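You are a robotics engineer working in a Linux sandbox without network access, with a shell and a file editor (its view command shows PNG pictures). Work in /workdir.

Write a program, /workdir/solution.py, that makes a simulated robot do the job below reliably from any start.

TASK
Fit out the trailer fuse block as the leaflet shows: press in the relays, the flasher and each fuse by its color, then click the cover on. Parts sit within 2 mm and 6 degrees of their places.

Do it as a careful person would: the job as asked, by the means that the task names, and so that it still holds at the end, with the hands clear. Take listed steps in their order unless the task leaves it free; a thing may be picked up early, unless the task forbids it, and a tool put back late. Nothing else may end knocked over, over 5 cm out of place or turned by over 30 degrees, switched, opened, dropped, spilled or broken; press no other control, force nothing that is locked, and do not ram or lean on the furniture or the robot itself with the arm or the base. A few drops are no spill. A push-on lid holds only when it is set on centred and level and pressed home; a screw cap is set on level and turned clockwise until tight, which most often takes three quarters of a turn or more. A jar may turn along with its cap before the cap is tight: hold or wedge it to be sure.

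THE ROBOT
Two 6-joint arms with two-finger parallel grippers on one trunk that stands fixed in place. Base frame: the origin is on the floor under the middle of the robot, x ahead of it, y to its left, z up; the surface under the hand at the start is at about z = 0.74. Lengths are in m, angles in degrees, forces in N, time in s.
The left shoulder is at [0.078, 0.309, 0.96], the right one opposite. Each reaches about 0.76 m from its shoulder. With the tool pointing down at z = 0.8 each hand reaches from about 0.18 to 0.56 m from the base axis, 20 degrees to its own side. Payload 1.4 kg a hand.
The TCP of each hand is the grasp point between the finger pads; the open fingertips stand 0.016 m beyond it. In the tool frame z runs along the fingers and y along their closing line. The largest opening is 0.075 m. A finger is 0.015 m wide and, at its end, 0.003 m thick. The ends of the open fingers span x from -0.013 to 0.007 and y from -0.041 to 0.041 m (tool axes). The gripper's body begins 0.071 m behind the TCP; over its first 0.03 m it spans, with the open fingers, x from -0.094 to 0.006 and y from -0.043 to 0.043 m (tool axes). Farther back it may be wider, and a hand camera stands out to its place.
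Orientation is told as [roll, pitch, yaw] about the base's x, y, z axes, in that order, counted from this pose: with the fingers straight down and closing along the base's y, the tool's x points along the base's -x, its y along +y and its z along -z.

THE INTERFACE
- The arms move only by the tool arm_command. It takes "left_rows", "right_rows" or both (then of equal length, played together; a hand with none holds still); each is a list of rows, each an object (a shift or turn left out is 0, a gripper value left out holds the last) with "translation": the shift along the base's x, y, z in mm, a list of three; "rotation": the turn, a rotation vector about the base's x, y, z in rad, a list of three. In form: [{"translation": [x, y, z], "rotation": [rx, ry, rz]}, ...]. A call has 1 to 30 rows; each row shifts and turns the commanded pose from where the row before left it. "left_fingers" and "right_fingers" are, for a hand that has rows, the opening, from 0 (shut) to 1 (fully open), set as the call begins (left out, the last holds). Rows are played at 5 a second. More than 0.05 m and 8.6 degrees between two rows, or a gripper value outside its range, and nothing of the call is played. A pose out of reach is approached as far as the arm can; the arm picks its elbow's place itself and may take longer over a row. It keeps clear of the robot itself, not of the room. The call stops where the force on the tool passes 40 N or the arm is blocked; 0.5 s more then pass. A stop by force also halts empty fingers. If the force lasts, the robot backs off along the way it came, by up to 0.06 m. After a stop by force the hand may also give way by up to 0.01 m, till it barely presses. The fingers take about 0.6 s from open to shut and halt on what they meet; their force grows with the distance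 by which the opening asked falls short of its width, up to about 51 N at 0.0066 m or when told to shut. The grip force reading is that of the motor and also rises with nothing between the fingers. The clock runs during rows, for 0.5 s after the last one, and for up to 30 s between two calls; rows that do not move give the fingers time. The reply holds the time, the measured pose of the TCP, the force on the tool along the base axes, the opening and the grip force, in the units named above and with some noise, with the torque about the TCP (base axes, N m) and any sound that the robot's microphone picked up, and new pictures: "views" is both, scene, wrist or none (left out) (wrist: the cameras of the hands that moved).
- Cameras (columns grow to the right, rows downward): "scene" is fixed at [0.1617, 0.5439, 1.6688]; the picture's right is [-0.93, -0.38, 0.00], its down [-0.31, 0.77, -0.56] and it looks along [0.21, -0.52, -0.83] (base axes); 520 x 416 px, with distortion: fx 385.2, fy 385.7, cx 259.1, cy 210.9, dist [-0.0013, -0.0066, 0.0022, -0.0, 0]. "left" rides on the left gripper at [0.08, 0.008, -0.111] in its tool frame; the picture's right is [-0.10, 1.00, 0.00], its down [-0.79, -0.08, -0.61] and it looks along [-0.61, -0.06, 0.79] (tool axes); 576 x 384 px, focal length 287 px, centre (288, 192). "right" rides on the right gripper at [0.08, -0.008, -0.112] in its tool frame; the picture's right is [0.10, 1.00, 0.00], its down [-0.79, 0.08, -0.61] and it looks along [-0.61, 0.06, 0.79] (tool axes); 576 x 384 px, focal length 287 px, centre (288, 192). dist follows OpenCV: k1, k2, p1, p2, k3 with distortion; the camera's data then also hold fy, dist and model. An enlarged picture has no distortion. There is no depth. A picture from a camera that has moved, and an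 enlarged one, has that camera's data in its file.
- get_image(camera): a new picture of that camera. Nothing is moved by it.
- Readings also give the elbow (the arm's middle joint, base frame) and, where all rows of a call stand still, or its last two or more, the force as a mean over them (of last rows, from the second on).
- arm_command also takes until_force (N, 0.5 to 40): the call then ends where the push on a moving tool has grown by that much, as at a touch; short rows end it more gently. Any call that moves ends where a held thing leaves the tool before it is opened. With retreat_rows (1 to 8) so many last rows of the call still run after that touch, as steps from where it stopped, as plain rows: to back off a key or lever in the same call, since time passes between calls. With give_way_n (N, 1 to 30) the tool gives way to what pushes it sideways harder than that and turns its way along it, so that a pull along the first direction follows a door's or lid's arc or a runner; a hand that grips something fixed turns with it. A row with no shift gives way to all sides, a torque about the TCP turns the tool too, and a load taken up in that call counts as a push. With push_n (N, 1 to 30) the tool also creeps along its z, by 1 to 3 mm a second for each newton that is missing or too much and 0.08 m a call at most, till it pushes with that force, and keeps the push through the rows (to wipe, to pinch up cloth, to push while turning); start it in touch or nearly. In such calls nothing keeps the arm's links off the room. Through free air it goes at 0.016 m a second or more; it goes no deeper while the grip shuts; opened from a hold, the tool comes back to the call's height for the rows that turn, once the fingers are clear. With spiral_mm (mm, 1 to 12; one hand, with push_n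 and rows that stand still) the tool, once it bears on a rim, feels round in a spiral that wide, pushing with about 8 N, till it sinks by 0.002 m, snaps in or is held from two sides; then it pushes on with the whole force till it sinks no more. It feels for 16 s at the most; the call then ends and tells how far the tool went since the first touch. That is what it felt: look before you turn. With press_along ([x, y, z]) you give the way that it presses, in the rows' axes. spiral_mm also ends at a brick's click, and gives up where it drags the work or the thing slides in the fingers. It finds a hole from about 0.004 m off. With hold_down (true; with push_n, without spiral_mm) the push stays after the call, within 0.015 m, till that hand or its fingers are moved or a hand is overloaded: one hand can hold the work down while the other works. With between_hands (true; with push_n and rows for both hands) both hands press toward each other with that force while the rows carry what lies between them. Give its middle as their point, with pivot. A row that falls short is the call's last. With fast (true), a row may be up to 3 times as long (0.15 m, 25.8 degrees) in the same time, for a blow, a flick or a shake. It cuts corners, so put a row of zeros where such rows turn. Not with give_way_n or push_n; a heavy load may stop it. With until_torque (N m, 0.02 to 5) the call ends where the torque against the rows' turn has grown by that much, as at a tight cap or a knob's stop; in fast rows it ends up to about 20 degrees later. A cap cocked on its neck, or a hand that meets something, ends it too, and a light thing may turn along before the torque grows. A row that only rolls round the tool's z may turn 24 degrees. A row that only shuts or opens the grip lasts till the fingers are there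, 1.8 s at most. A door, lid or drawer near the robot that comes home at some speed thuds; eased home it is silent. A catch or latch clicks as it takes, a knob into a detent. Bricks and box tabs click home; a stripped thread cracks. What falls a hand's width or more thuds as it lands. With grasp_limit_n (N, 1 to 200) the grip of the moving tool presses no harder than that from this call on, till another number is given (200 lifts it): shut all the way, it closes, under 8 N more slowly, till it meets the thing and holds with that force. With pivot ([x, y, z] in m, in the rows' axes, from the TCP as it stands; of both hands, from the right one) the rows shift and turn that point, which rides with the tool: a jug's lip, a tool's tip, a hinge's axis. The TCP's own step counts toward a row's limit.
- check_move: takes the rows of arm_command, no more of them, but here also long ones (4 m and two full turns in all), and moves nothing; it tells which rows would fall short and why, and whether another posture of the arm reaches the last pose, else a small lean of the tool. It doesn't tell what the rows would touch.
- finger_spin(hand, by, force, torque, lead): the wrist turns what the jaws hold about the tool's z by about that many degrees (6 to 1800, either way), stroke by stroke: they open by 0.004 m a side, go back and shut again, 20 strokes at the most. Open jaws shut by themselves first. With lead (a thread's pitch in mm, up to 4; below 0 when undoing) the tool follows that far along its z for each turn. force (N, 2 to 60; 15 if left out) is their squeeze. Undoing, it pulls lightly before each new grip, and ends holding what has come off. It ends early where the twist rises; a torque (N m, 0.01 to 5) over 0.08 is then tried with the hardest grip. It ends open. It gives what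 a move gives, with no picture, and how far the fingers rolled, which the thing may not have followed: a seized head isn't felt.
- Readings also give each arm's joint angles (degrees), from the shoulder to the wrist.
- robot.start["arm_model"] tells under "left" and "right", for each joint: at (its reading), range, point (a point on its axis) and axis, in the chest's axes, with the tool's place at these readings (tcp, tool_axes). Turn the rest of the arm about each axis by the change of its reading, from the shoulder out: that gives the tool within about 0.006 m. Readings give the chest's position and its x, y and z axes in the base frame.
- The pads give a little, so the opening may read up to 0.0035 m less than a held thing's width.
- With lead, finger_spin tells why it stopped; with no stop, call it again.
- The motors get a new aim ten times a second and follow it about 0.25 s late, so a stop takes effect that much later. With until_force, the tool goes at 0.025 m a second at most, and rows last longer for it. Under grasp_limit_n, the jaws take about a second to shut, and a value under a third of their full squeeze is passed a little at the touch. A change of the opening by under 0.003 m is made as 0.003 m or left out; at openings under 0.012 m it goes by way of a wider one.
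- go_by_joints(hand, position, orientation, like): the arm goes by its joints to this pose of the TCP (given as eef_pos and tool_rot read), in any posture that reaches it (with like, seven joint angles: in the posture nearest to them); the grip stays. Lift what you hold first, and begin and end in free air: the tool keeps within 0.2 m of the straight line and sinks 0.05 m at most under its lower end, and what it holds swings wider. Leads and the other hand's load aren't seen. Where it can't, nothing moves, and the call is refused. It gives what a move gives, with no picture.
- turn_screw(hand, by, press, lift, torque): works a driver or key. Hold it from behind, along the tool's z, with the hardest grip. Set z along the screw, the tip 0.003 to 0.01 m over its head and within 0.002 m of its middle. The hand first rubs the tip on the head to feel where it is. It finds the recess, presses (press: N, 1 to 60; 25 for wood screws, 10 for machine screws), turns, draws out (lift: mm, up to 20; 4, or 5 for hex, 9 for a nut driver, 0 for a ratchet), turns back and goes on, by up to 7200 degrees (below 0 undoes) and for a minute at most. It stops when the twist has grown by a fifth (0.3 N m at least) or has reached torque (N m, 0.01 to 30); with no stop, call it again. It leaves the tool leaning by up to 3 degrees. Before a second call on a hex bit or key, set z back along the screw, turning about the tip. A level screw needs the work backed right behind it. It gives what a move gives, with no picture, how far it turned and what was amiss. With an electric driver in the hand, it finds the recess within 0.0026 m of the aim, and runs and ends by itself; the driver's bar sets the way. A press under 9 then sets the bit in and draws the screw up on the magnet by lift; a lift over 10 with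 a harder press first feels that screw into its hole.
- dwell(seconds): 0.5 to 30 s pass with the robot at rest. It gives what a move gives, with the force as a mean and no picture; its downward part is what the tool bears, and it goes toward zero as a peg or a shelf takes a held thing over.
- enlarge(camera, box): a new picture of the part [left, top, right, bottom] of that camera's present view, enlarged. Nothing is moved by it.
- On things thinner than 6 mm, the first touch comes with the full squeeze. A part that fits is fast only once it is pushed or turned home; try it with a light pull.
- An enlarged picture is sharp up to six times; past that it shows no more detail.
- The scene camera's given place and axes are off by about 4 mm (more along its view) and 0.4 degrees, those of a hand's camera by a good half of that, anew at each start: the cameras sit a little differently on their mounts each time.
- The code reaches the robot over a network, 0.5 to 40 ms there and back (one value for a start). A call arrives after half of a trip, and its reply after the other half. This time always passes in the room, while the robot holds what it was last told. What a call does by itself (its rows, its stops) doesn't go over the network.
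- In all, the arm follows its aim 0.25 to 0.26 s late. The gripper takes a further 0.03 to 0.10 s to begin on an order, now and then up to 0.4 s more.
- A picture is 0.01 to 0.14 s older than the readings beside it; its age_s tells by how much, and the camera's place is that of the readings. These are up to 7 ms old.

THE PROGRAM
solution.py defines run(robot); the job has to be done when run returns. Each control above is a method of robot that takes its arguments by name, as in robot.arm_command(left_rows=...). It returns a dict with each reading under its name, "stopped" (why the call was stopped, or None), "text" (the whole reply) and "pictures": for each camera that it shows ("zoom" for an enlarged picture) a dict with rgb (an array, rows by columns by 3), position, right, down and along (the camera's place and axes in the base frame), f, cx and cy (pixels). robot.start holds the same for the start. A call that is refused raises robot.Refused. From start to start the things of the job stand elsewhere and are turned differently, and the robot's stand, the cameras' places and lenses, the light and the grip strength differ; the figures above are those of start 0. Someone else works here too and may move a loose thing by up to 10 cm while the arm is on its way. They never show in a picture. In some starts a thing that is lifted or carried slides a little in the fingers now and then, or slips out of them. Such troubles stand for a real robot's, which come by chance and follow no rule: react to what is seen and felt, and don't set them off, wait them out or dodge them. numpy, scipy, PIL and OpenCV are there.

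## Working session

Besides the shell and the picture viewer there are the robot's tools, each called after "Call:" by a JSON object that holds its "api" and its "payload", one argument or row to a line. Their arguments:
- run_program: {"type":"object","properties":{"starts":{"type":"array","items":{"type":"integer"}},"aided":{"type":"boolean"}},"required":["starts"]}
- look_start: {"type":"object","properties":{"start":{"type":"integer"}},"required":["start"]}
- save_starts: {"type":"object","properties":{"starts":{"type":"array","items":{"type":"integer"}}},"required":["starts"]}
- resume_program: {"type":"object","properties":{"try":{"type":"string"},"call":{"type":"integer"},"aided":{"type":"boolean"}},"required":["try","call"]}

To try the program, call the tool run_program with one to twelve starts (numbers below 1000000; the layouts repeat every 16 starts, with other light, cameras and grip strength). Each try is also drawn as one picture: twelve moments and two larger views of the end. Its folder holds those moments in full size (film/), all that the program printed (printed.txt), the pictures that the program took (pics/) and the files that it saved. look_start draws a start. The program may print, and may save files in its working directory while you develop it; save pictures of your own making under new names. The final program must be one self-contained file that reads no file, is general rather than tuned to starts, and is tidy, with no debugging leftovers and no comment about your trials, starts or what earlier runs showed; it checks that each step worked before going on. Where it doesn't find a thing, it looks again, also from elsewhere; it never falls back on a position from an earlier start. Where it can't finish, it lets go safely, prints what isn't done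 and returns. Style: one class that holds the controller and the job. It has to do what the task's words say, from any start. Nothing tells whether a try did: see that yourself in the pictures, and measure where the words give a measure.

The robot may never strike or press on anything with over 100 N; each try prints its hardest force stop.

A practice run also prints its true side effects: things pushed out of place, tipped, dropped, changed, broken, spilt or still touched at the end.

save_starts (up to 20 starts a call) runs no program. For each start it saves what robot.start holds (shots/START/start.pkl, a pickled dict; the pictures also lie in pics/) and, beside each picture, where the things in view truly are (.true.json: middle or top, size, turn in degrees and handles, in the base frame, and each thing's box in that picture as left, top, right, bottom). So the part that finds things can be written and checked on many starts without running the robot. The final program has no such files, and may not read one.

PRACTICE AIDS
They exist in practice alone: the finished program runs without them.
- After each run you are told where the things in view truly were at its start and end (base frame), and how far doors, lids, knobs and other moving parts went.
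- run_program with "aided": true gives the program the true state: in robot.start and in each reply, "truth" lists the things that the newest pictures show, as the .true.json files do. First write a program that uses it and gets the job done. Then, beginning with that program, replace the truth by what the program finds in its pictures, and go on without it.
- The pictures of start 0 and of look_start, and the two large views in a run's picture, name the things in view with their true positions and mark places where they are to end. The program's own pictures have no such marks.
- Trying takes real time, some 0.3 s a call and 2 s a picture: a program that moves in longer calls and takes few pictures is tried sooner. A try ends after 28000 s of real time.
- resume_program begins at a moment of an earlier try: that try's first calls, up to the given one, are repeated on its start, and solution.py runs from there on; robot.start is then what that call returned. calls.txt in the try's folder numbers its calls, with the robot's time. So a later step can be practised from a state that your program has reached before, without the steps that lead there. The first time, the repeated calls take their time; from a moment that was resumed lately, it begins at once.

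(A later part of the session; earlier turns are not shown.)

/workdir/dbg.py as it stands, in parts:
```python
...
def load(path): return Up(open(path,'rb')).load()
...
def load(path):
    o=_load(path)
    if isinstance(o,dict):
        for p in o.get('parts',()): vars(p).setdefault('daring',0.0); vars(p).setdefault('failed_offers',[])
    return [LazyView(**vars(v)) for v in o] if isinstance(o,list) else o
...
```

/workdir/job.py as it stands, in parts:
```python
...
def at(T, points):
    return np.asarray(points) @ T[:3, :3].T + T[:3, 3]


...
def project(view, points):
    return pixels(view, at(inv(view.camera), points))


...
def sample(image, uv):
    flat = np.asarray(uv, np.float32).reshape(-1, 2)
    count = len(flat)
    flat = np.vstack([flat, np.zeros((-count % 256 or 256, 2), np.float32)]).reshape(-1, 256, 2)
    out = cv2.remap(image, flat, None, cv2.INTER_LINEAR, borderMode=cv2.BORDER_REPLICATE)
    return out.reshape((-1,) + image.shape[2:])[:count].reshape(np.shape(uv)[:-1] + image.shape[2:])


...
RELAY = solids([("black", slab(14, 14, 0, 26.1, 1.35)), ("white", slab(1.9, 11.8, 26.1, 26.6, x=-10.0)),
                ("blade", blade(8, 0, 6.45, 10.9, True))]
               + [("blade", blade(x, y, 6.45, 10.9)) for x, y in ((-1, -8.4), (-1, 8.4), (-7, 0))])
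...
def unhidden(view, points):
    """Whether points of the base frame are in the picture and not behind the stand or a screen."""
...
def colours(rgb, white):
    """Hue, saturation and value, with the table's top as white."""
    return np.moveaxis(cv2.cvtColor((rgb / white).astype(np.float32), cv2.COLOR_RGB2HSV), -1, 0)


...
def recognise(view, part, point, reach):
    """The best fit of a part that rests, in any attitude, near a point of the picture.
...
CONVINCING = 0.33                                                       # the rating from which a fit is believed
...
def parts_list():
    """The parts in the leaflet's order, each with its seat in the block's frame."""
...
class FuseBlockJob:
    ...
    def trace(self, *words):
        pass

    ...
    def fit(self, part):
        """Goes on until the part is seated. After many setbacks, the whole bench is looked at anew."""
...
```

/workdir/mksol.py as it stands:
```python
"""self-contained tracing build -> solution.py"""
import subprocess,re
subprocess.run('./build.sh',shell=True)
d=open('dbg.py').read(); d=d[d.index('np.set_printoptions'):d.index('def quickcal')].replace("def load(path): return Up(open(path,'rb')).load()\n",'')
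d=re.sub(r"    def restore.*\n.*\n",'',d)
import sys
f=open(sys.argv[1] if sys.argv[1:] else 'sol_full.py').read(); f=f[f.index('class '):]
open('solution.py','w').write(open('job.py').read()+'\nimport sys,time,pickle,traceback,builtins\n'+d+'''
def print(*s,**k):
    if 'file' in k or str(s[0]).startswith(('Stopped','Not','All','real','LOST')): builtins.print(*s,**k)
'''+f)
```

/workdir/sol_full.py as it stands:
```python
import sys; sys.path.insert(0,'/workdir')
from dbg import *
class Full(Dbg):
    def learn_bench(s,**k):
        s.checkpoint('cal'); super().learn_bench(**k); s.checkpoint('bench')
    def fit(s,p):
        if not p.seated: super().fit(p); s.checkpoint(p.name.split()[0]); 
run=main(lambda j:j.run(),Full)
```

```bash
cd /workdir && python3 mksol.py; cat sm.py | head -30
```

```text
import sys,re,glob
for d in sorted(sum((glob.glob('runs/'+a+'*') for a in sys.argv[1:]),[])):
    out=[]; line=''; last=None; t0=0
    for l in open(d+'/trace.txt'):
        l=re.sub(r'np\.float64\(([^)]*)\)',r'\1',l); w=l.split()
        if not l.startswith('#') or len(w)<3: 
            if l.strip(): line+=' '+l.strip()[:80]
            continue
        k=w[2]; s=None; nums=lambda x:[float(v) for v in re.findall(r'-?\d+\.?\d*',x)]
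        if k=='CHECKPOINT': t=float(w[1][1:]); out.append(f'{w[3][:4]} {w[0]} {t-t0:.0f}s:'+line); line=''; t0=t; continue
        if k=='plan': i=[i for i,x in enumerate(w) if x in('left','right') and re.match(r'[\d.]+|inf',w[i-1])][0]; s='P'+w[i-1].split('.')[0]+w[i][0]
        elif k=='identify': s='i' if 'None' in l or nums(l.split('(')[1])[0]<.33 else 'I'
        elif k=='meeting': s='M'+w[3].split('.')[0]
        elif k=='staging': s='S'+w[3].split('.')[0]
        elif k=='shut': s='g'+w[3][0]+'%.0f'%max(map(abs,nums(l.split('off')[1])[:3]))
        elif k=='entered?': v=nums(l.split('?')[1]); s='E' if v[2]<-2 else 'e(%.0f,%.0f,%.0f)'%tuple(v)
        elif 'heard' in l and k!='SETBACK': s='*'+l.split('heard:')[1].strip("'] \n")
        elif k=='SETBACK': s=f'[{w[0]} '+' '.join(w[4+(w[4] in('fuse','relay')):])[:22]+']'
        elif k=='stopped': s=f'<{w[0]} stop '+' '.join(w[4:])[:30]+'>'
        elif k=='DROP': s='{D%s %s}'%(w[0],l.split('[')[2].split(']')[0].replace('np.float64','').replace(' ',''))
        elif k=='LOST': s='{LOST}'
        elif k=='still': s='~'
        elif k=='travel' and 'False' in l: s='X'
        if s and not (k=='SETBACK' and last==s.split(' ',1)[1]): line+=' '+s
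        if s: last=s.split(' ',1)[1] if k=='SETBACK' else None
    print(d[5:]); [print('  ',o[:400]) for o in out+([line] if line else [])]
```

Call:
{"api": "run_program", "payload": {
  "starts": [190,206,220,172],
  "aided": true
}}

```text
start 190: the program ran to its end; ended at 770 s after 746 calls; force stops 0; side effects: none; picture: runs/059_start190/film.png
truly, at the start (base frame, m): maxi fuse middle [0.265, -0.009, 0.763], turned -90.0 degrees; maxi fuse middle [0.206, 0.176, 0.744], turned -109.0 degrees; maxi fuse middle [0.226, -0.164, 0.744], turned 97.0 degrees; maxi fuse middle [0.424, 0.169, 0.744], turned 18.0 degrees; maxi fuse middle [0.331, 0.065, 0.744], turned -126.0 degrees; maxi fuse middle [0.265, -0.047, 0.763], turned -90.0 degrees; cube relay middle [0.362, 0.212, 0.754], turned -179.0 degrees; cube relay middle [0.493, 0.043, 0.754], turned -48.0 degrees; flasher can middle [0.275, -0.318, 0.755], turned 141.0 degrees; fuse cover middle [0.31, -0.485, 0.776], turned 77.0 degrees; fuse leaflet middle [0.647, 0.0, 0.873], turned -92.0 degrees; motor leaflet middle [0.616, -0.45, 0.873], turned 90.0 degrees
truly, at the end (base frame, m): maxi fuse middle [0.377, -0.145, 0.781], turned -90.0 degrees; maxi fuse middle [0.377, -0.179, 0.781], turned 90.0 degrees; maxi fuse middle [0.377, -0.213, 0.781], turned 90.0 degrees; maxi fuse middle [0.377, -0.247, 0.781], turned 90.0 degrees; maxi fuse middle [0.377, -0.281, 0.781], turned 90.0 degrees; maxi fuse middle [0.377, -0.315, 0.781], turned 90.0 degrees; cube relay middle [0.425, -0.295, 0.784], turned -90.0 degrees; cube relay middle [0.425, -0.165, 0.784], turned -90.0 degrees; flasher can middle [0.425, -0.23, 0.786], turned 92.0 degrees; fuse cover middle [0.4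, -0.23, 0.8], turned 90.0 degrees; motor leaflet middle [0.616, -0.45, 0.873], turned 90.0 degrees
All parts are pressed in and the cover is on.
real 884 s

start 206: the program ran to its end; ended at 758 s after 715 calls; force stops 0; side effects: none; picture: runs/059_start206/film.png
truly, at the start (base frame, m): maxi fuse middle [0.265, -0.009, 0.763], turned -90.0 degrees; maxi fuse middle [0.206, 0.176, 0.744], turned -109.0 degrees; maxi fuse middle [0.226, -0.164, 0.744], turned 97.0 degrees; maxi fuse middle [0.424, 0.169, 0.744], turned 18.0 degrees; maxi fuse middle [0.331, 0.065, 0.744], turned -126.0 degrees; maxi fuse middle [0.265, -0.047, 0.763], turned -90.0 degrees; cube relay middle [0.362, 0.212, 0.754], turned -179.0 degrees; cube relay middle [0.493, 0.043, 0.754], turned -48.0 degrees; flasher can middle [0.275, -0.318, 0.755], turned 141.0 degrees; fuse cover middle [0.31, -0.485, 0.776], turned 77.0 degrees; fuse leaflet middle [0.647, 0.0, 0.873], turned -92.0 degrees; motor leaflet middle [0.616, -0.45, 0.873], turned 90.0 degrees
truly, at the end (base frame, m): maxi fuse middle [0.377, -0.145, 0.781], turned -90.0 degrees; maxi fuse middle [0.377, -0.179, 0.781], turned 90.0 degrees; maxi fuse middle [0.377, -0.213, 0.781], turned 90.0 degrees; maxi fuse middle [0.377, -0.247, 0.781], turned 90.0 degrees; maxi fuse middle [0.377, -0.281, 0.781], turned 90.0 degrees; maxi fuse middle [0.377, -0.315, 0.781], turned 90.0 degrees; cube relay middle [0.425, -0.165, 0.784], turned -89.0 degrees; cube relay middle [0.425, -0.295, 0.784], turned -90.0 degrees; flasher can middle [0.425, -0.23, 0.786], turned 90.0 degrees; fuse cover middle [0.4, -0.23, 0.8], turned 90.0 degrees; motor leaflet middle [0.616, -0.45, 0.873], turned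 90.0 degrees
All parts are pressed in and the cover is on.
real 826 s

start 220: the program ran to its end; ended at 969 s after 929 calls; force stops 0; side effects: none; picture: runs/059_start220/film.png
truly, at the start (base frame, m): maxi fuse middle [0.265, 0.091, 0.763], turned -90.0 degrees; maxi fuse middle [0.199, 0.248, 0.744], turned 85.0 degrees; maxi fuse middle [0.213, -0.059, 0.744], turned -142.0 degrees; maxi fuse middle [0.191, 0.175, 0.744], turned 125.0 degrees; maxi fuse middle [0.268, 0.32, 0.744], turned 34.0 degrees; maxi fuse middle [0.196, 0.059, 0.744], turned -35.0 degrees; cube relay middle [0.326, 0.291, 0.754], turned -120.0 degrees; cube relay middle [0.345, 0.187, 0.758], turned 138.0 degrees; flasher can middle [0.309, -0.008, 0.755], turned 86.0 degrees; fuse cover middle [0.437, -0.429, 0.776], turned -96.0 degrees; fuse leaflet middle [0.659, 0.11, 0.873], turned -93.0 degrees
truly, at the end (base frame, m): maxi fuse middle [0.377, -0.045, 0.781], turned -90.0 degrees; maxi fuse middle [0.377, -0.079, 0.781], turned 90.0 degrees; maxi fuse middle [0.377, -0.113, 0.781], turned 90.0 degrees; maxi fuse middle [0.377, -0.147, 0.781], turned 90.0 degrees; maxi fuse middle [0.377, -0.181, 0.781], turned 90.0 degrees; maxi fuse middle [0.377, -0.215, 0.781], turned 90.0 degrees; cube relay middle [0.425, -0.195, 0.784], turned -90.0 degrees; cube relay middle [0.425, -0.065, 0.784], turned -90.0 degrees; flasher can middle [0.425, -0.13, 0.786], turned 88.0 degrees; fuse cover middle [0.4, -0.13, 0.8], turned -90.0 degrees; motor leaflet middle [0.616, -0.35, 0.873], turned 90.0 degrees; fuse leaflet middle [0.659, 0.11, 0.873], turned -93.0 degrees
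All parts are pressed in and the cover is on.
real 1033 s

start 172: the program ran to its end; ended at 886 s after 829 calls; force stops 0; side effects: none; picture: runs/059_start172/film.png
truly, at the start (base frame, m): maxi fuse middle [0.265, 0.091, 0.763], turned -90.0 degrees; maxi fuse middle [0.199, 0.248, 0.744], turned 85.0 degrees; maxi fuse middle [0.213, -0.059, 0.744], turned -142.0 degrees; maxi fuse middle [0.191, 0.175, 0.744], turned 125.0 degrees; maxi fuse middle [0.268, 0.32, 0.744], turned 34.0 degrees; maxi fuse middle [0.196, 0.059, 0.744], turned -35.0 degrees; cube relay middle [0.326, 0.291, 0.754], turned -120.0 degrees; cube relay middle [0.345, 0.187, 0.758], turned 138.0 degrees; flasher can middle [0.309, -0.008, 0.755], turned 86.0 degrees; fuse cover middle [0.437, -0.429, 0.776], turned -96.0 degrees; fuse leaflet middle [0.659, 0.11, 0.873], turned -93.0 degrees
truly, at the end (base frame, m): maxi fuse middle [0.377, -0.045, 0.781], turned -90.0 degrees; maxi fuse middle [0.378, -0.079, 0.781], turned 90.0 degrees; maxi fuse middle [0.377, -0.113, 0.781], turned 90.0 degrees; maxi fuse middle [0.377, -0.147, 0.781], turned 90.0 degrees; maxi fuse middle [0.377, -0.181, 0.781], turned 90.0 degrees; maxi fuse middle [0.377, -0.215, 0.781], turned 90.0 degrees; cube relay middle [0.425, -0.195, 0.784], turned -90.0 degrees; cube relay middle [0.426, -0.065, 0.784], turned -89.0 degrees; flasher can middle [0.425, -0.13, 0.786], turned 88.0 degrees; fuse cover middle [0.4, -0.13, 0.8], turned -90.0 degrees; motor leaflet middle [0.616, -0.35, 0.873], turned 90.0 degrees; fuse leaflet middle [0.659, 0.11, 0.873], turned -93.0 degrees
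All parts are pressed in and the cover is on.
real 949 s
```

```bash
cd /workdir && rm -rf runs/059_*/pics; cp -r src src_059; python3 sm.py 059 | grep "\[\|<\|start" | cut -c1-260; grep -c " drag " runs/059_*/trace.txt; grep -E "red fuse" runs/059_start190/trace.txt | head -8 | cut -c1-160
```

```text
059_start172
   oran #782 118s: Pinfr [#682 no grasp reaches it] I P12l gl2 Minf S4 P3l gl1 M1 gr1 E *snap
059_start190
   gree #467 86s: P12l i [#396 it isn't where it was ] I P3l gl0 M1 gr1 E *snap
059_start206
059_start220
   righ #290 79s: P4l [#225 the grasp missed] P5l gl0 M1 gr1 E *snap
   oran #882 161s: Pinfr [#746 no grasp reaches it] I Pinfr [#766 no grasp reaches it] I P10l <#782 stop None ["left hand out of reach,> [#785 the grasp missed] P11l gl1 Minf S3 P3l gl1 M1 gr1 E *snap
runs/059_start172/trace.txt:0
runs/059_start190/trace.txt:0
runs/059_start206/trace.txt:0
runs/059_start220/trace.txt:1
#70 t101.7 identify red fuse left [ 0.221 -0.175  0.758] (np.float64(0.76), [224.2, -163.0, 743.6, 89.0, 7.1, 3.9])
#329 t367.3 plan red fuse 8.5 left 213 [270. 105.  -2.   7.  -8.] 0.0431
#332 t378.4 sight red fuse left (np.float64(0.52), [-1.9, -1.0, 3.7, -1.8, 0.3, -0.1])
#334 t379.8 sight red fuse left (np.float64(0.59), [-0.3, 0.7, 0.8, -0.4, 0.2, 0.2])
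#337 t381.3 sight red fuse left (np.float64(0.63), [0.1, -0.5, -0.4, 0.0, 0.2, 0.1])
#348 t395.6 sight red fuse right (np.float64(0.67), [5.4, 5.6, 1.2, -1.3, 0.4, 6.5])
#350 t397.1 sight red fuse right (np.float64(0.65), [-0.3, 0.3, 0.1, 0.2, -0.0, 0.2])
#354 t399.3 sight red fuse right (np.float64(0.6), [-0.4, -0.3, -0.3, 0.4, -0.1, -0.1])
```

```bash
cd /workdir && awk '$1>="#744" && $1<="#800"' runs/059_start220/trace.txt | grep -E "drag|press|slid|identify|plan|stopped|SETBACK|sight" | sed 's/np.float64//g; s/hand out of reach, approached as far as the arm can//' | cut -c1-170 | head -30
```

```text
#77 t105.8 identify yellow fuse left [0.272 0.093 0.758] ((0.74), [263.2, 94.3, 756.9, -0.4, -0.1, -1.2])
#80 t109.0 identify purple fuse left [0.188 0.066 0.758] ((0.77), [196.7, 60.2, 742.3, 50.2, -94.9, -96.0])
#746 t767.8 plan orange fuse inf right 0 [  0. -55.   0.   8.   0.] 0.0179
#746 t767.8 SETBACK orange fuse no grasp reaches it
#753 t778.2 identify orange fuse left [0.193 0.176 0.758] ((0.76), [184.9, 184.0, 739.8, 86.5, 25.3, 27.9])
#753 t778.2 plan orange fuse inf right 0 [  0. -55.   0.   8.   0.] 0.0179
#753 t778.2 drag left [199.1, 175.1, 763.6, -35.3, 8.7, -81.5] [ 0.018 -0.03   0.   ]
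#760 t791.5   press [-0.0001 -0.0004 -0.0001] [ 0.7 -0.3  0.5]
#761 t792.2   press [ 0.0015 -0.0016 -0.0021] [ 1.5 -0.6  7. ]
#762 t794.3   slid [ 0.0087 -0.026  -0.0017] [-0.9  2.1  3.6]
#766 t800.9 SETBACK orange fuse no grasp reaches it
#773 t809.9 identify orange fuse left [0.194 0.15  0.758] ((0.79), [190.7, 160.6, 740.8, 85.8, 28.4, 24.7])
#773 t809.9 plan orange fuse 10.6 left 206 [270.  75.   1.   7.   0.] 0.0431
#776 t819.0 sight orange fuse left ((0.73), [0.3, -1.5, 2.4, -0.8, 0.6, 0.2])
#778 t820.5 sight orange fuse left ((0.76), [-0.1, 0.0, 0.2, -0.4, 0.2, 0.2])
#781 t822.2 sight orange fuse left ((0.78), [-0.4, -0.2, -0.0, -0.1, -0.2, 0.1])
#782 t823.0 stopped left None ["left : row 1 (row 1: the arm would meet the robot's body; short by 0.005 m and 3.0 degrees)"]
#785 t825.8 SETBACK orange fuse the grasp missed
#785 t825.8 plan orange fuse 11.4 left 206 [270.  75.   1.   7.   0.] 0.0431
#787 t830.1 sight orange fuse left ((0.72), [0.3, -2.2, -0.3, -0.7, 0.1, 0.3])
#789 t831.5 sight orange fuse left ((0.76), [-0.2, 0.4, 0.7, -0.5, -0.0, 0.2])
#792 t833.0 sight orange fuse left ((0.78), [-0.1, 0.1, -0.0, -0.1, -0.1, 0.1])
```

Call:
{"api": "run_program", "payload": {
  "starts": [192,193,194,195],
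  "aided": true
}}

```text
start 192: the program ran to its end; ended at 940 s after 822 calls; force stops 0; side effects: none; picture: runs/060_start192/film.png
truly, at the start (base frame, m): maxi fuse middle [0.415, -0.009, 0.763], turned -90.0 degrees; maxi fuse middle [0.48, 0.136, 0.744], turned -150.0 degrees; maxi fuse middle [0.337, -0.203, 0.744], turned 54.0 degrees; maxi fuse middle [0.366, -0.085, 0.744], turned -177.0 degrees; maxi fuse middle [0.356, 0.002, 0.744], turned -105.0 degrees; maxi fuse middle [0.415, -0.047, 0.763], turned -90.0 degrees; cube relay middle [0.573, 0.213, 0.754], turned -8.0 degrees; cube relay middle [0.535, 0.035, 0.765], turned -90.0 degrees; flasher can middle [0.621, -0.041, 0.755], turned -15.0 degrees; fuse cover middle [0.516, -0.555, 0.776], turned 70.0 degrees
truly, at the end (base frame, m): maxi fuse middle [0.526, -0.145, 0.782], turned -90.0 degrees; maxi fuse middle [0.527, -0.179, 0.781], turned 90.0 degrees; maxi fuse middle [0.527, -0.213, 0.781], turned 90.0 degrees; maxi fuse middle [0.527, -0.247, 0.781], turned 90.0 degrees; maxi fuse middle [0.527, -0.281, 0.781], turned 90.0 degrees; maxi fuse middle [0.527, -0.315, 0.781], turned -90.0 degrees; cube relay middle [0.575, -0.165, 0.784], turned -90.0 degrees; cube relay middle [0.575, -0.295, 0.784], turned -90.0 degrees; flasher can middle [0.575, -0.23, 0.786], turned 90.0 degrees; fuse cover middle [0.55, -0.23, 0.8], turned 90.0 degrees
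All parts are pressed in and the cover is on.
real 1349 s

start 193: the program ran to its end; ended at 824 s after 796 calls; force stops 0; side effects: none; picture: runs/060_start193/film.png
truly, at the start (base frame, m): maxi fuse middle [0.302, 0.05, 0.744], turned -1.0 degrees; maxi fuse middle [0.301, 0.257, 0.744], turned 139.0 degrees; maxi fuse middle [0.365, 0.015, 0.763], turned -90.0 degrees; maxi fuse middle [0.285, 0.099, 0.744], turned -92.0 degrees; maxi fuse middle [0.316, 0.175, 0.744], turned -117.0 degrees; maxi fuse middle [0.311, -0.094, 0.744], turned -51.0 degrees; cube relay middle [0.529, 0.234, 0.754], turned 81.0 degrees; cube relay middle [0.415, 0.151, 0.754], turned 93.0 degrees; flasher can middle [0.389, -0.244, 0.755], turned -121.0 degrees; fuse cover middle [0.438, -0.386, 0.776], turned 10.0 degrees; fuse leaflet middle [0.703, 0.113, 0.873], turned -99.0 degrees
truly, at the end (base frame, m): maxi fuse middle [0.477, -0.045, 0.781], turned 90.0 degrees; maxi fuse middle [0.476, -0.079, 0.781], turned 90.0 degrees; maxi fuse middle [0.477, -0.113, 0.781], turned -90.0 degrees; maxi fuse middle [0.477, -0.147, 0.781], turned 90.0 degrees; maxi fuse middle [0.477, -0.181, 0.781], turned 90.0 degrees; maxi fuse middle [0.477, -0.215, 0.781], turned 90.0 degrees; cube relay middle [0.525, -0.065, 0.784], turned -90.0 degrees; cube relay middle [0.525, -0.195, 0.784], turned -90.0 degrees; flasher can middle [0.525, -0.13, 0.786], turned -90.0 degrees; fuse cover middle [0.5, -0.13, 0.8], turned 90.0 degrees
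All parts are pressed in and the cover is on.
real 1183 s

start 194: the program ran to its end; ended at 862 s after 808 calls; force stops 0; side effects: none; picture: runs/060_start194/film.png
truly, at the start (base frame, m): maxi fuse middle [0.355, 0.156, 0.744], turned -69.0 degrees; maxi fuse middle [0.543, 0.328, 0.744], turned 21.0 degrees; maxi fuse middle [0.462, -0.057, 0.744], turned -60.0 degrees; maxi fuse middle [0.469, 0.188, 0.744], turned 67.0 degrees; maxi fuse middle [0.435, 0.325, 0.744], turned -9.0 degrees; maxi fuse middle [0.44, 0.015, 0.744], turned 151.0 degrees; cube relay middle [0.486, 0.245, 0.754], turned 149.0 degrees; cube relay middle [0.535, 0.185, 0.765], turned -90.0 degrees; flasher can middle [0.353, 0.084, 0.755], turned -111.0 degrees; fuse cover middle [0.478, -0.345, 0.776], turned -45.0 degrees
truly, at the end (base frame, m): maxi fuse middle [0.527, 0.005, 0.781], turned 90.0 degrees; maxi fuse middle [0.527, -0.029, 0.781], turned 90.0 degrees; maxi fuse middle [0.527, -0.063, 0.781], turned 90.0 degrees; maxi fuse middle [0.527, -0.097, 0.781], turned 90.0 degrees; maxi fuse middle [0.527, -0.131, 0.781], turned 90.0 degrees; maxi fuse middle [0.527, -0.165, 0.781], turned 90.0 degrees; cube relay middle [0.575, -0.015, 0.784], turned -91.0 degrees; cube relay middle [0.575, -0.145, 0.784], turned -89.0 degrees; flasher can middle [0.575, -0.08, 0.786], turned 90.0 degrees; fuse cover middle [0.55, -0.08, 0.8], turned -90.0 degrees
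All parts are pressed in and the cover is on.
real 1222 s

start 195: the program ran to its end; ended at 890 s after 815 calls; force stops 0; side effects: none; picture: runs/060_start195/film.png
truly, at the start (base frame, m): maxi fuse middle [0.382, -0.115, 0.744], turned -8.0 degrees; maxi fuse middle [0.257, 0.098, 0.744], turned 33.0 degrees; maxi fuse middle [0.254, -0.113, 0.744], turned -154.0 degrees; maxi fuse middle [0.315, -0.021, 0.763], turned -90.0 degrees; maxi fuse middle [0.235, -0.041, 0.744], turned -65.0 degrees; maxi fuse middle [0.289, -0.264, 0.744], turned -60.0 degrees; cube relay middle [0.37, 0.074, 0.754], turned -163.0 degrees; cube relay middle [0.383, 0.012, 0.754], turned 22.0 degrees; flasher can middle [0.479, -0.034, 0.755], turned -22.0 degrees; fuse cover middle [0.364, -0.535, 0.776], turned 104.0 degrees; fuse leaflet middle [0.665, -0.033, 0.873], turned -96.0 degrees
truly, at the end (base frame, m): maxi fuse middle [0.427, -0.195, 0.781], turned 90.0 degrees; maxi fuse middle [0.427, -0.229, 0.781], turned 90.0 degrees; maxi fuse middle [0.427, -0.263, 0.781], turned 90.0 degrees; maxi fuse middle [0.427, -0.297, 0.781], turned -90.0 degrees; maxi fuse middle [0.427, -0.331, 0.781], turned 90.0 degrees; maxi fuse middle [0.427, -0.365, 0.781], turned 90.0 degrees; cube relay middle [0.475, -0.215, 0.784], turned -89.0 degrees; cube relay middle [0.475, -0.345, 0.784], turned -91.0 degrees; flasher can middle [0.475, -0.28, 0.786], turned 88.0 degrees; fuse cover middle [0.45, -0.28, 0.8], turned 90.0 degrees
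All parts are pressed in and the cover is on.
real 1305 s
```

```bash
cd /workdir && rm -rf runs/060_*/pics; python3 sm.py 060 | grep "\[\|<\|start" | cut -c1-260
```

```text
060_start192
   left #212 90s: P6l gl1 M3 X [#146 the right hand didn't ] M5 gr1 e(6,2,0) E *snap
   righ #316 157s: i i i i i I Pinfr [#248 no grasp reaches it] i i i i i i i I P0r gr1 E *snap <#308 stop stopped in row 2 (right hand):>
   red #486 87s: P7l gl3 M1 [#419 the right hand couldn'] M2 gr1 e(-0,2,-0) E *snap
060_start193
   yell #517 82s: P3l gl2 M1 [#467 the right hand couldn'] M3 gr1 E *snap
   oran #749 68s: P3l gl0 M1 gr1 E *snap <#740 stop stopped in row 4 (right hand):>
060_start194
   left #192 119s: P15l gl1 Minf S6 P6l gl1 M4 gr0 E *snap <#184 stop stopped in row 2 (right hand):>
060_start195
   flas #350 113s: P8l Pinfr [#264 no grasp reaches it] I P6l gl1 M1 gr1 E *snap
```

```bash
cd /workdir && export OMP_NUM_THREADS=1; for a in 192:308 193:740 194:184; do grep -B3 -A2 "^#${a#*:} .*stopped" runs/060_start${a%:*}/trace.txt | grep -v nudge | sed 's/np.float64//g' | cut -c1-170; echo; done; grep "identify right relay\|identify left relay" runs/060_start192/trace.txt | sed 's/np.float64//g' | cut -c1-140 | head -40; cat t38.py
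```

```text
#306 t472.4 push 10 0 [-0.7  0.7 12.7] 0.0269 False
#307 t473.3 ['heard: snap']
#307 t473.3 push 13 0 [ 1.  -0.3 13.7] 0.0269 True
#308 t474.7 stopped right stopped in row 2 (right hand): the arm was blocked; the commanded pose is now the measured one []
#308 t474.7 push 16 0.0 [-1.3 -0.8  4.4] 0.0269 True

#738 t772.3 push 19 4 [ 0.2 -0.3 19.1] 0.008 False
#739 t773.4 push 19 -8 [ 3.8  0.1 14.2] 0.008 False
#740 t775.4 ['heard: snap']
#740 t775.4 stopped right stopped in row 4 (right hand): the arm was blocked; the commanded pose is now the measured one []
#740 t775.4 push 22 11 [-1.7 -0.7  2.7] 0.008 True
#742 t777.4 push 25 0.0 [-0.7  0.2 26.4] 0.008 True

#182 t259.8 push 10 0 [-1.5  0.9 14.8] 0.0272 False
#183 t260.7 ['heard: snap']
#183 t260.7 push 13 0 [-1.1  0.1 15.9] 0.0272 True
#184 t262.2 stopped right stopped in row 2 (right hand): the arm was blocked; the commanded pose is now the measured one []
#184 t262.2 push 16 0.0 [-2.7 -1.6  4.7] 0.0272 True

#91 t150.8 identify left relay left [0.571 0.219 0.758] ((0.66), [577.0, 216.5, 749.9, -70.9, -64.1, 63.9])
#94 t156.8 identify right relay left [0.537 0.049 0.758] None
#95 t156.8 identify right relay left [0.537 0.049 0.758] None
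#99 t167.7 identify right relay right [ 0.595 -0.037  0.758] ((0.04), [619.7, -54.5, 755.1, -81.9, 68.2, 73.1])
#100 t167.7 identify right relay right [ 0.595 -0.037  0.758] ((0.04), [606.8, -44.0, 748.1, 4.4, -1.8, 168.4])
#103 t177.2 identify right relay right [ 0.499 -0.17   0.758] ((0.21), [482.6, -137.0, 789.7, -3.7, -0.4, -0.2])
#104 t177.2 identify right relay right [ 0.499 -0.17   0.758] ((0.27), [498.0, -131.6, 787.0, -2.0, -91.5, 2.3])
#107 t185.5 identify right relay right [ 0.502 -0.33   0.758] ((0.07), [498.1, -322.9, 791.0, -7.5, -92.7, 2.9])
#108 t185.5 identify right relay right [ 0.502 -0.33   0.758] ((0.17), [498.1, -286.7, 791.0, 0.9, -93.7, 0.3])
#111 t194.8 identify right relay right [ 0.495 -0.186  0.758] ((0.2), [499.0, -184.3, 789.7, 2.5, 1.7, 1.3])
#112 t194.8 identify right relay right [ 0.495 -0.186  0.758] ((0.24), [487.9, -268.8, 787.3, -91.0, -3.5, -3.0])
#115 t204.3 identify right relay right [ 0.548 -0.545  0.758] ((0.14), [572.9, -552.0, 753.5, -15.8, -90.8, -14.8])
#116 t204.3 identify right relay right [ 0.548 -0.545  0.758] ((0.14), [556.5, -559.7, 752.9, -89.5, 18.3, -18.9])
#119 t212.9 identify right relay left [ 0.383 -0.029  0.758] ((-0.08), [376.3, -61.3, 754.3, -117.2, -14.2, -123.1])
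#120 t212.9 identify right relay left [ 0.383 -0.029  0.758] None
#123 t221.2 identify right relay left [0.526 0.099 0.758] ((-0.24), [523.0, 126.1, 784.6, -163.5, 65.5, -3.8])
#124 t221.2 identify right relay left [0.526 0.099 0.758] ((-0.06), [536.3, 116.3, 754.6, -38.7, -78.2, -47.7])
#239 t370.3 identify right relay left [0.539 0.047 0.758] None
#240 t370.3 identify right relay left [0.539 0.047 0.758] ((0.17), [520.0, 99.1, 756.5, -72.2, -71.3, 67.3])
#243 t377.6 identify right relay right [ 0.497 -0.156  0.758] ((0.24), [499.1, -130.5, 789.6, -1.9, -93.2, 1.9])
#244 t377.6 identify right relay right [ 0.497 -0.156  0.758] ((0.24), [499.2, -130.3, 789.8, -0.6, -93.1, 1.0])
#247 t387.0 identify right relay left [0.53  0.099 0.758] None
#248 t387.0 identify right relay left [0.53  0.099 0.758] ((0.67), [546.4, 17.0, 754.2, -67.7, -69.7, -69.4])
#259 t407.7 identify right relay left [0.531 0.051 0.758] None
#260 t407.7 identify right relay left [0.531 0.051 0.758] ((0.17), [499.0, 114.5, 758.3, -2.1, -1.9, -178.9])
#263 t418.2 identify right relay left [0.296 0.088 0.758] ((0.02), [265.9, 80.7, 753.3, -0.6, 91.9, -1.1])
#264 t418.2 identify right relay left [0.296 0.088 0.758] ((0.13), [278.2, 132.6, 754.3, 1.3, 127.5, -124.6])
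#267 t424.0 identify right relay right [ 0.497 -0.23   0.758] ((0.11), [482.9, -207.1, 786.0, -2.1, -0.4, -0.0])
#268 t424.0 identify right relay right [ 0.497 -0.23   0.758] ((0.18), [497.0, -208.1, 789.9, 0.8, -93.0, 0.3])
#271 t433.2 identify right relay left [0.56  0.083 0.758] ((0.06), [546.4, 68.0, 757.6, 6.8, -0.5, 3.5])
#272 t433.2 identify right relay left [0.56  0.083 0.758] ((0.8), [532.1, 37.4, 753.7, 0.2, -1.9, -0.2])
# t38.py RUN name lo hi : truth of a part at each view
from dbg import *
V=load('runs/'+sys.argv[1]+'/views.pkl'); last=None
for v in V:
    if int(sys.argv[3])<=v.call<=int(sys.argv[4]):
        x=[(t['centre'],t['yaw'],t['tilt']) for t in v.truth if sys.argv[2] in t['name']]
        if len(sys.argv)>5: x=[a for a in x if np.linalg.norm(np.array(a[0])-v.tool[:3,3])<.07]
        if x!=last: print(v.call,v.who,x)
        last=x
```

```bash
cd /workdir && export OMP_NUM_THREADS=1; python3 ov2.py 060_start192 3 0.7 94 95 239 248 259 272; sed -n '/^def attitudes/,/^def recognise_fallen/p' src/f_bench.py | grep -v "^$" | head -150
```

```text
6
def attitudes(shape, whole=False):
    """The ways in which a part can rest on a flat top; those that look alike only once, unless whole."""
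    spins = range(0, 360 if whole or shape is RELAY else 180, 30 if shape is FLASHER else 90)
    lying = [turn("x", 90) @ turn("z", spin) for spin in spins] * (shape is not COVER)
    return (lying + [np.eye(4)] * (shape is RELAY or shape is COVER)
            + [turn("x", 180)] * (shape is RELAY or shape is FLASHER))
def steady(shape, T):
    """Whether a part would be laid down in this attitude: not on its head, nor a fuse on its edge."""
    return abs(T[2, 1]) > 0.5 if shape is FUSE else T[2, 2] > -0.5
def resting(shape, attitude, level):
    """The pose with this attitude whose middle lies over the origin and whose lowest point is at the level."""
    T = attitude @ shift(*-shape.middle)
    return shift(z=level - at(T, shape.corners)[:, 2].min()) @ T
def may_carry(top, point, tops):
    """Whether a point lies over this top and over none of the others, as far as their places are known."""
    return all(beside_box(one, point) * (1 if one is top else -1) < 0.01 for one in tops)
def settled(shape, T, tops):
    """The pose nearest to T in which the part lies on one of the tops or is plugged into it. The cover may lean."""
    if shape is COVER and clearance_of(shape, T, tops) < 0.02:
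        return T
    up, middle = T[2, :3], at(T, shape.middle)
    flat = unit(up * [1, 1, 0] if shape is FLASHER and abs(up[2]) < 0.7 else np.where(abs(up) == abs(up).max(), up, 0))
    attitude = pose(T[:3, :3] @ rot(np.cross(flat, up)))
    under = [top for top in tops + [TABLE] if may_carry(top, middle, tops)] or [TABLE]
    rests = [resting(shape, attitude, top.top) for top in under]
    rests += [shift(z=top.top) @ attitude for top in under if top is not TABLE and flat[2] > 0.5]
    return shift(*middle[:2]) @ min(rests, key=lambda rest: abs(rest[2, 3] - T[2, 3]))
def along_ray(view, shape, T, height):
    """Moves a pose along the camera's ray through it until the shape's middle is at this height."""
    middle = at(T, shape.middle)
    return shift(*on_plane(view, project(view, middle), height) - middle) @ T
def in_frame(T, doubt):
    """A covariance along the base's axes, as one along the axes of T."""
    R = np.kron(np.eye(2), T[:3, :3])
    return R.T @ doubt @ R
def looks_like(view, part, T):
    """Whether the picture has the part's colour within its body."""
    shape = part.shape
    grid = np.mgrid[-1:1:5j, -1:1:5j, -1:1:5j].reshape(3, -1).T
    points = at(T, shape.middle + grid * np.r_[0.55 * shape.corners.max(0)[:2], 0.6 * shape.middle[2]])
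    points = points[unhidden(view, points)]
    if len(points) < 10:
        return False
    hue, saturation, value = colours(sample(view.rgb, project(view, points))[None] + 3.0, view.white)[:, 0]
    if shape is FUSE:
        lit = np.angle(((saturation * value) ** 3 * np.exp(1j * np.radians(hue))).sum(), deg=True)
        return (part.colour == min(HUES, key=lambda name: hue_distance(lit, name))
                and has_hue(hue, saturation, part.colour, 0.3, 1.35).mean() > 0.5)
    return np.median(saturation) < 0.4 and (shape is not RELAY or np.percentile(value, 35) < 0.6)
def stripe_shown(view, T):
    """How much brighter a relay's head is at its stripe than at its other three sides, if the head is seen."""
    line = np.linspace([-10, -9, 26.6], [-10, 9, 26.6], 9) * MM
    points = [at(T @ turn("z", spin), line) for spin in (0, 90, 180, 270)]
    if T[:3, 2] @ unit(view.camera[:3, 3] - points[0][4]) < 0.2:
        return 0.0
    light = [np.percentile(sample(view.rgb, project(view, p[shown])).mean(1), 30) if shown.sum() > 3 else np.nan
             for p in points for shown in [unhidden(view, p)]]
    return float(np.clip(np.nan_to_num(np.log((light[0] + 10) / (np.fmax.reduce(light[1:]) + 10))), -1, 1))
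def base_shown(view, T):
    """How much darker a flasher is round its base than round its head."""
    angle = np.arctan2(*at(inv(T), view.camera[:3, 3])[1::-1]) + np.linspace(-1, 1, 15)
    rings = [at(T, np.c_[r * np.cos(angle), r * np.sin(angle), 0 * angle + z] * MM) for r, z in ((15.2, 1.3), (14, 28))]
    shown = unhidden(view, rings[0]) & unhidden(view, rings[1])
    base, head = (sample(view.rgb, project(view, ring)).mean(1) + 10 for ring in rings)
    return float(np.clip(np.median(np.log(head / base)[shown]), -1, 1)) if shown.sum() > 3 else 0.0
def best_fit(view, part, tries):
    """Fits the part from each (start, expected pose, doubt) and keeps the fit that explains the picture best."""
    reaches = (4, 2, 1.5, 1) if part.shape is COVER else (2, 1.5, 1, 0.6)
    fits = [fit_shape(view, part.shape, start, doubt, home, reaches) for start, home, doubt in tries]
    fits = [fit for fit in fits if fit and looks_like(view, part, fit.pose)]
    for fit in fits:
        count = len(fit.hits)
        marks = stripe_shown if part.shape is RELAY else base_shown if part.shape is FLASHER else None
        fit.rating = ((fit.hits - 0.2).sum() / np.sqrt(count * (count + 30)) / 0.8 - 0.004 * fit.strain
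                      + (0.1 * marks(view, fit.pose) if marks else 0))
    return max(fits, key=lambda fit: fit.rating, default=None)
def rests_in(view, shape, point, reach):
    """How a part may rest near a point: (its pose over the origin, the top under it, whether that is usual)."""
    rests = []
    for top in [TABLE] + [one for one in view.tops if beside_box(one, point) < reach]:
        rests += [(resting(shape, T, top.top), top,
                   top is TABLE and steady(shape, T) and (T[2, 2] < 0.5 or shape is COVER)) for T in attitudes(shape)]
        if top is not TABLE and (top is not view.tops[-1] or np.linalg.norm(point - view.seat) < reach + 0.02):
            rests.append((shift(z=top.top), top, True))
    return rests
def recognise(view, part, point, reach):
    """The best fit of a part that rests, in any attitude, near a point of the picture.
    An outline changes as it slides far over the picture, so a wide search is repeated from its result."""
    shape, found, fits = part.shape, {True: [], False: []}, []
    yaws = range(0, 180, 3) if shape is COVER else range(0, 360, 12)
    for rest, top, usual in rests_in(view, shape, point, reach):
        height = at(rest, shape.middle)[2]
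        place = shift(*on_plane(view, project(view, point), height)[:2])
        matches = match_outline(view, shape, [place @ turn("z", yaw) @ rest for yaw in yaws], reach)
        matches = ((score, along_ray(view, shape, T, height))
                   for score, T in sorted(matches, key=lambda match: -match[0]))
        found[usual] += itertools.islice(((score, T) for score, T in matches
                                          if may_carry(top, at(T, shape.middle), view.tops)
                                          and looks_like(view, part, T)), 3)
    for usual, matches in found.items():
        starts = [T for _, T in sorted(matches, key=lambda match: -match[0])[:8 if usual else 4]]
        fit = best_fit(view, part, [(T, T, in_frame(T, doubt_of((4, 4, 3), (4, 4, 10)))) for T in starts])
        if fit:
            fit.rating -= 0.1 * (not usual)
            fits.append(fit)
    best = max(fits, key=lambda one: one.rating, default=None)
    again = best and reach > 0.04 and recognise(view, part, at(best.pose, shape.middle), reach / 2)
    return again if again and again.rating > best.rating else best
def recognise_fallen(view, cover):
```

View /workdir/v/a.png

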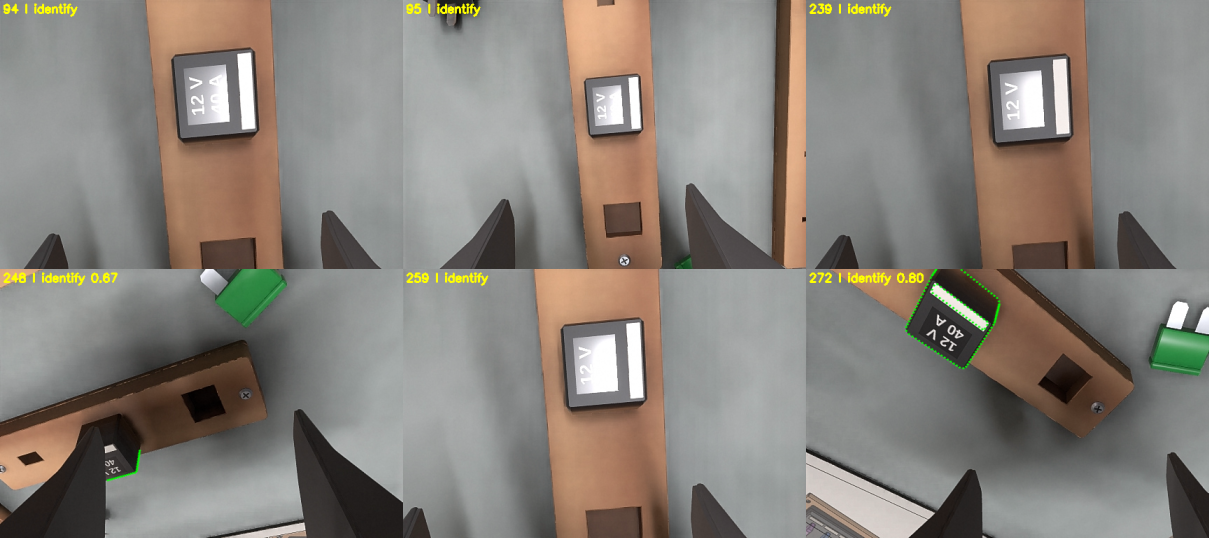

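```bash
cd /workdir && export OMP_NUM_THREADS=1; cat > t77.py <<'E'
"""relay recognition over archived views with variants of looks_like"""
from dbg import *
import job,glob,re
old=job.looks_like
def make(wide,pc,lim):
    def f(view,part,T):
        if old(view,part,T): return True
        shape=part.shape
        if T[2,2]<.9: return False
        grid=np.mgrid[-1:1:5j,-1:1:5j,-1:1:5j].reshape(3,-1).T
        points=at(T,shape.middle+grid*np.r_[wide*shape.corners.max(0)[:2],.6*shape.middle[2]]); points=points[unhidden(view,points)]
        if len(points)<10: return False
        h,s,v=colours(sample(view.rgb,project(view,points))[None]+3.0,view.white)[:,0]
        return np.median(s)<.4 and np.percentile(v,pc)<lim
    return f
def make2(wide,pc,lim):
    def f(view,part,T):
        shape=part.shape
        grid=np.mgrid[-1:1:5j,-1:1:5j,-1:1:5j].reshape(3,-1).T
        points=at(T,shape.middle+grid*np.r_[wide*shape.corners.max(0)[:2],.6*shape.middle[2]]); points=points[unhidden(view,points)]
        if len(points)<10: return False
        h,s,v=colours(sample(view.rgb,project(view,points))[None]+3.0,view.white)[:,0]
        return np.median(s)<.4 and np.percentile(v,pc)<lim
    return f
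VAR=[old,make(.8,20,.75),make2(.8,25,.68)]
part=parts_list()[0]; tot=np.zeros((len(VAR),3),int); t0=time.time()
for d in sorted(glob.glob('runs/060*')+glob.glob('runs/059*')+glob.glob('runs/053*')+glob.glob('runs/04[2-8]*'),reverse=True)[int(sys.argv[1])::2]:
    if time.time()-t0>500: break
    try: V={v.call:v for v in load(d+'/views.pkl') if v.who=='identify' and v.shape is RELAY}
    except Exception: continue
    last=None
    for l in open(d+'/trace.txt'):
        m=re.match(r'#(\d+) \S+ identify \w+ relay \w+ \[(.*?)\]',l)
        if not m or int(m[1]) not in V: continue
        v=V[int(m[1])]; pt=np.array(m[2].split(),float); reach=.045 if last==m[2] else .022; last=m[2]
        tr=[np.array(t['centre']) for t in v.truth or [] if 'relay' in t['name']]; res=[]
        for k,f in enumerate(VAR):
            job.looks_like=f; fit=recognise(v,part,pt,reach)
            r=0 if not fit or fit.rating<CONVINCING else 1 if any(np.linalg.norm(at(fit.pose,RELAY.middle)-c)<.019 for c in tr) else 2
            tot[k,r]+=1; res.append((r,fit and round(float(fit.rating),2)))
        if len({r for r,_ in res})>1: print(d[5:],m[1],res,flush=True)
        [vars(v).pop(k,None) for k in('tones','edge_maps','rgb') if hasattr(v,'jpg')]
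print(tot)
E
(timeout 575 python3 t77.py 0 > o1.txt 2>&1 &  timeout 575 python3 t77.py 1 > o2.txt 2>&1; wait); cat o1.txt o2.txt | cut -c1-120
```

```text
048_start160 92 [(0, None), (1, 0.75), (1, 0.75)]
048_start160 93 [(0, 0.13), (1, 0.73), (1, 0.73)]
Traceback (most recent call last):
  File "/workdir/t77.py", line 38, in <module>
    job.looks_like=f; fit=recognise(v,part,pt,reach)
                          ~~~~~~~~~^^^^^^^^^^^^^^^^^
  File "/workdir/job.py", line 917, in recognise
    for rest, top, usual in rests_in(view, shape, point, reach):
                            ~~~~~~~~^^^^^^^^^^^^^^^^^^^^^^^^^^^
  File "/workdir/job.py", line 906, in rests_in
    if top is not TABLE and (top is not view.tops[-1] or np.linalg.norm(point - view.seat) < reach + 0.02):
                                                                                ^^^^^^^^^
  File "/workdir/dbg.py", line 75, in __getattr__
    raise AttributeError(k)
AttributeError: seat
060_start192 94 [(0, None), (1, 0.62), (0, 0.22)]
060_start192 95 [(0, None), (0, 0.28), (2, 0.41)]
Traceback (most recent call last):
  File "/workdir/t77.py", line 38, in <module>
    job.looks_like=f; fit=recognise(v,part,pt,reach)
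                          ~~~~~~~~~^^^^^^^^^^^^^^^^^
  File "/workdir/job.py", line 917, in recognise
    for rest, top, usual in rests_in(view, shape, point, reach):
                            ~~~~~~~~^^^^^^^^^^^^^^^^^^^^^^^^^^^
  File "/workdir/job.py", line 906, in rests_in
    if top is not TABLE and (top is not view.tops[-1] or np.linalg.norm(point - view.seat) < reach + 0.02):
                                                                                ^^^^^^^^^
  File "/workdir/dbg.py", line 75, in __getattr__
    raise AttributeError(k)
AttributeError: seat
```

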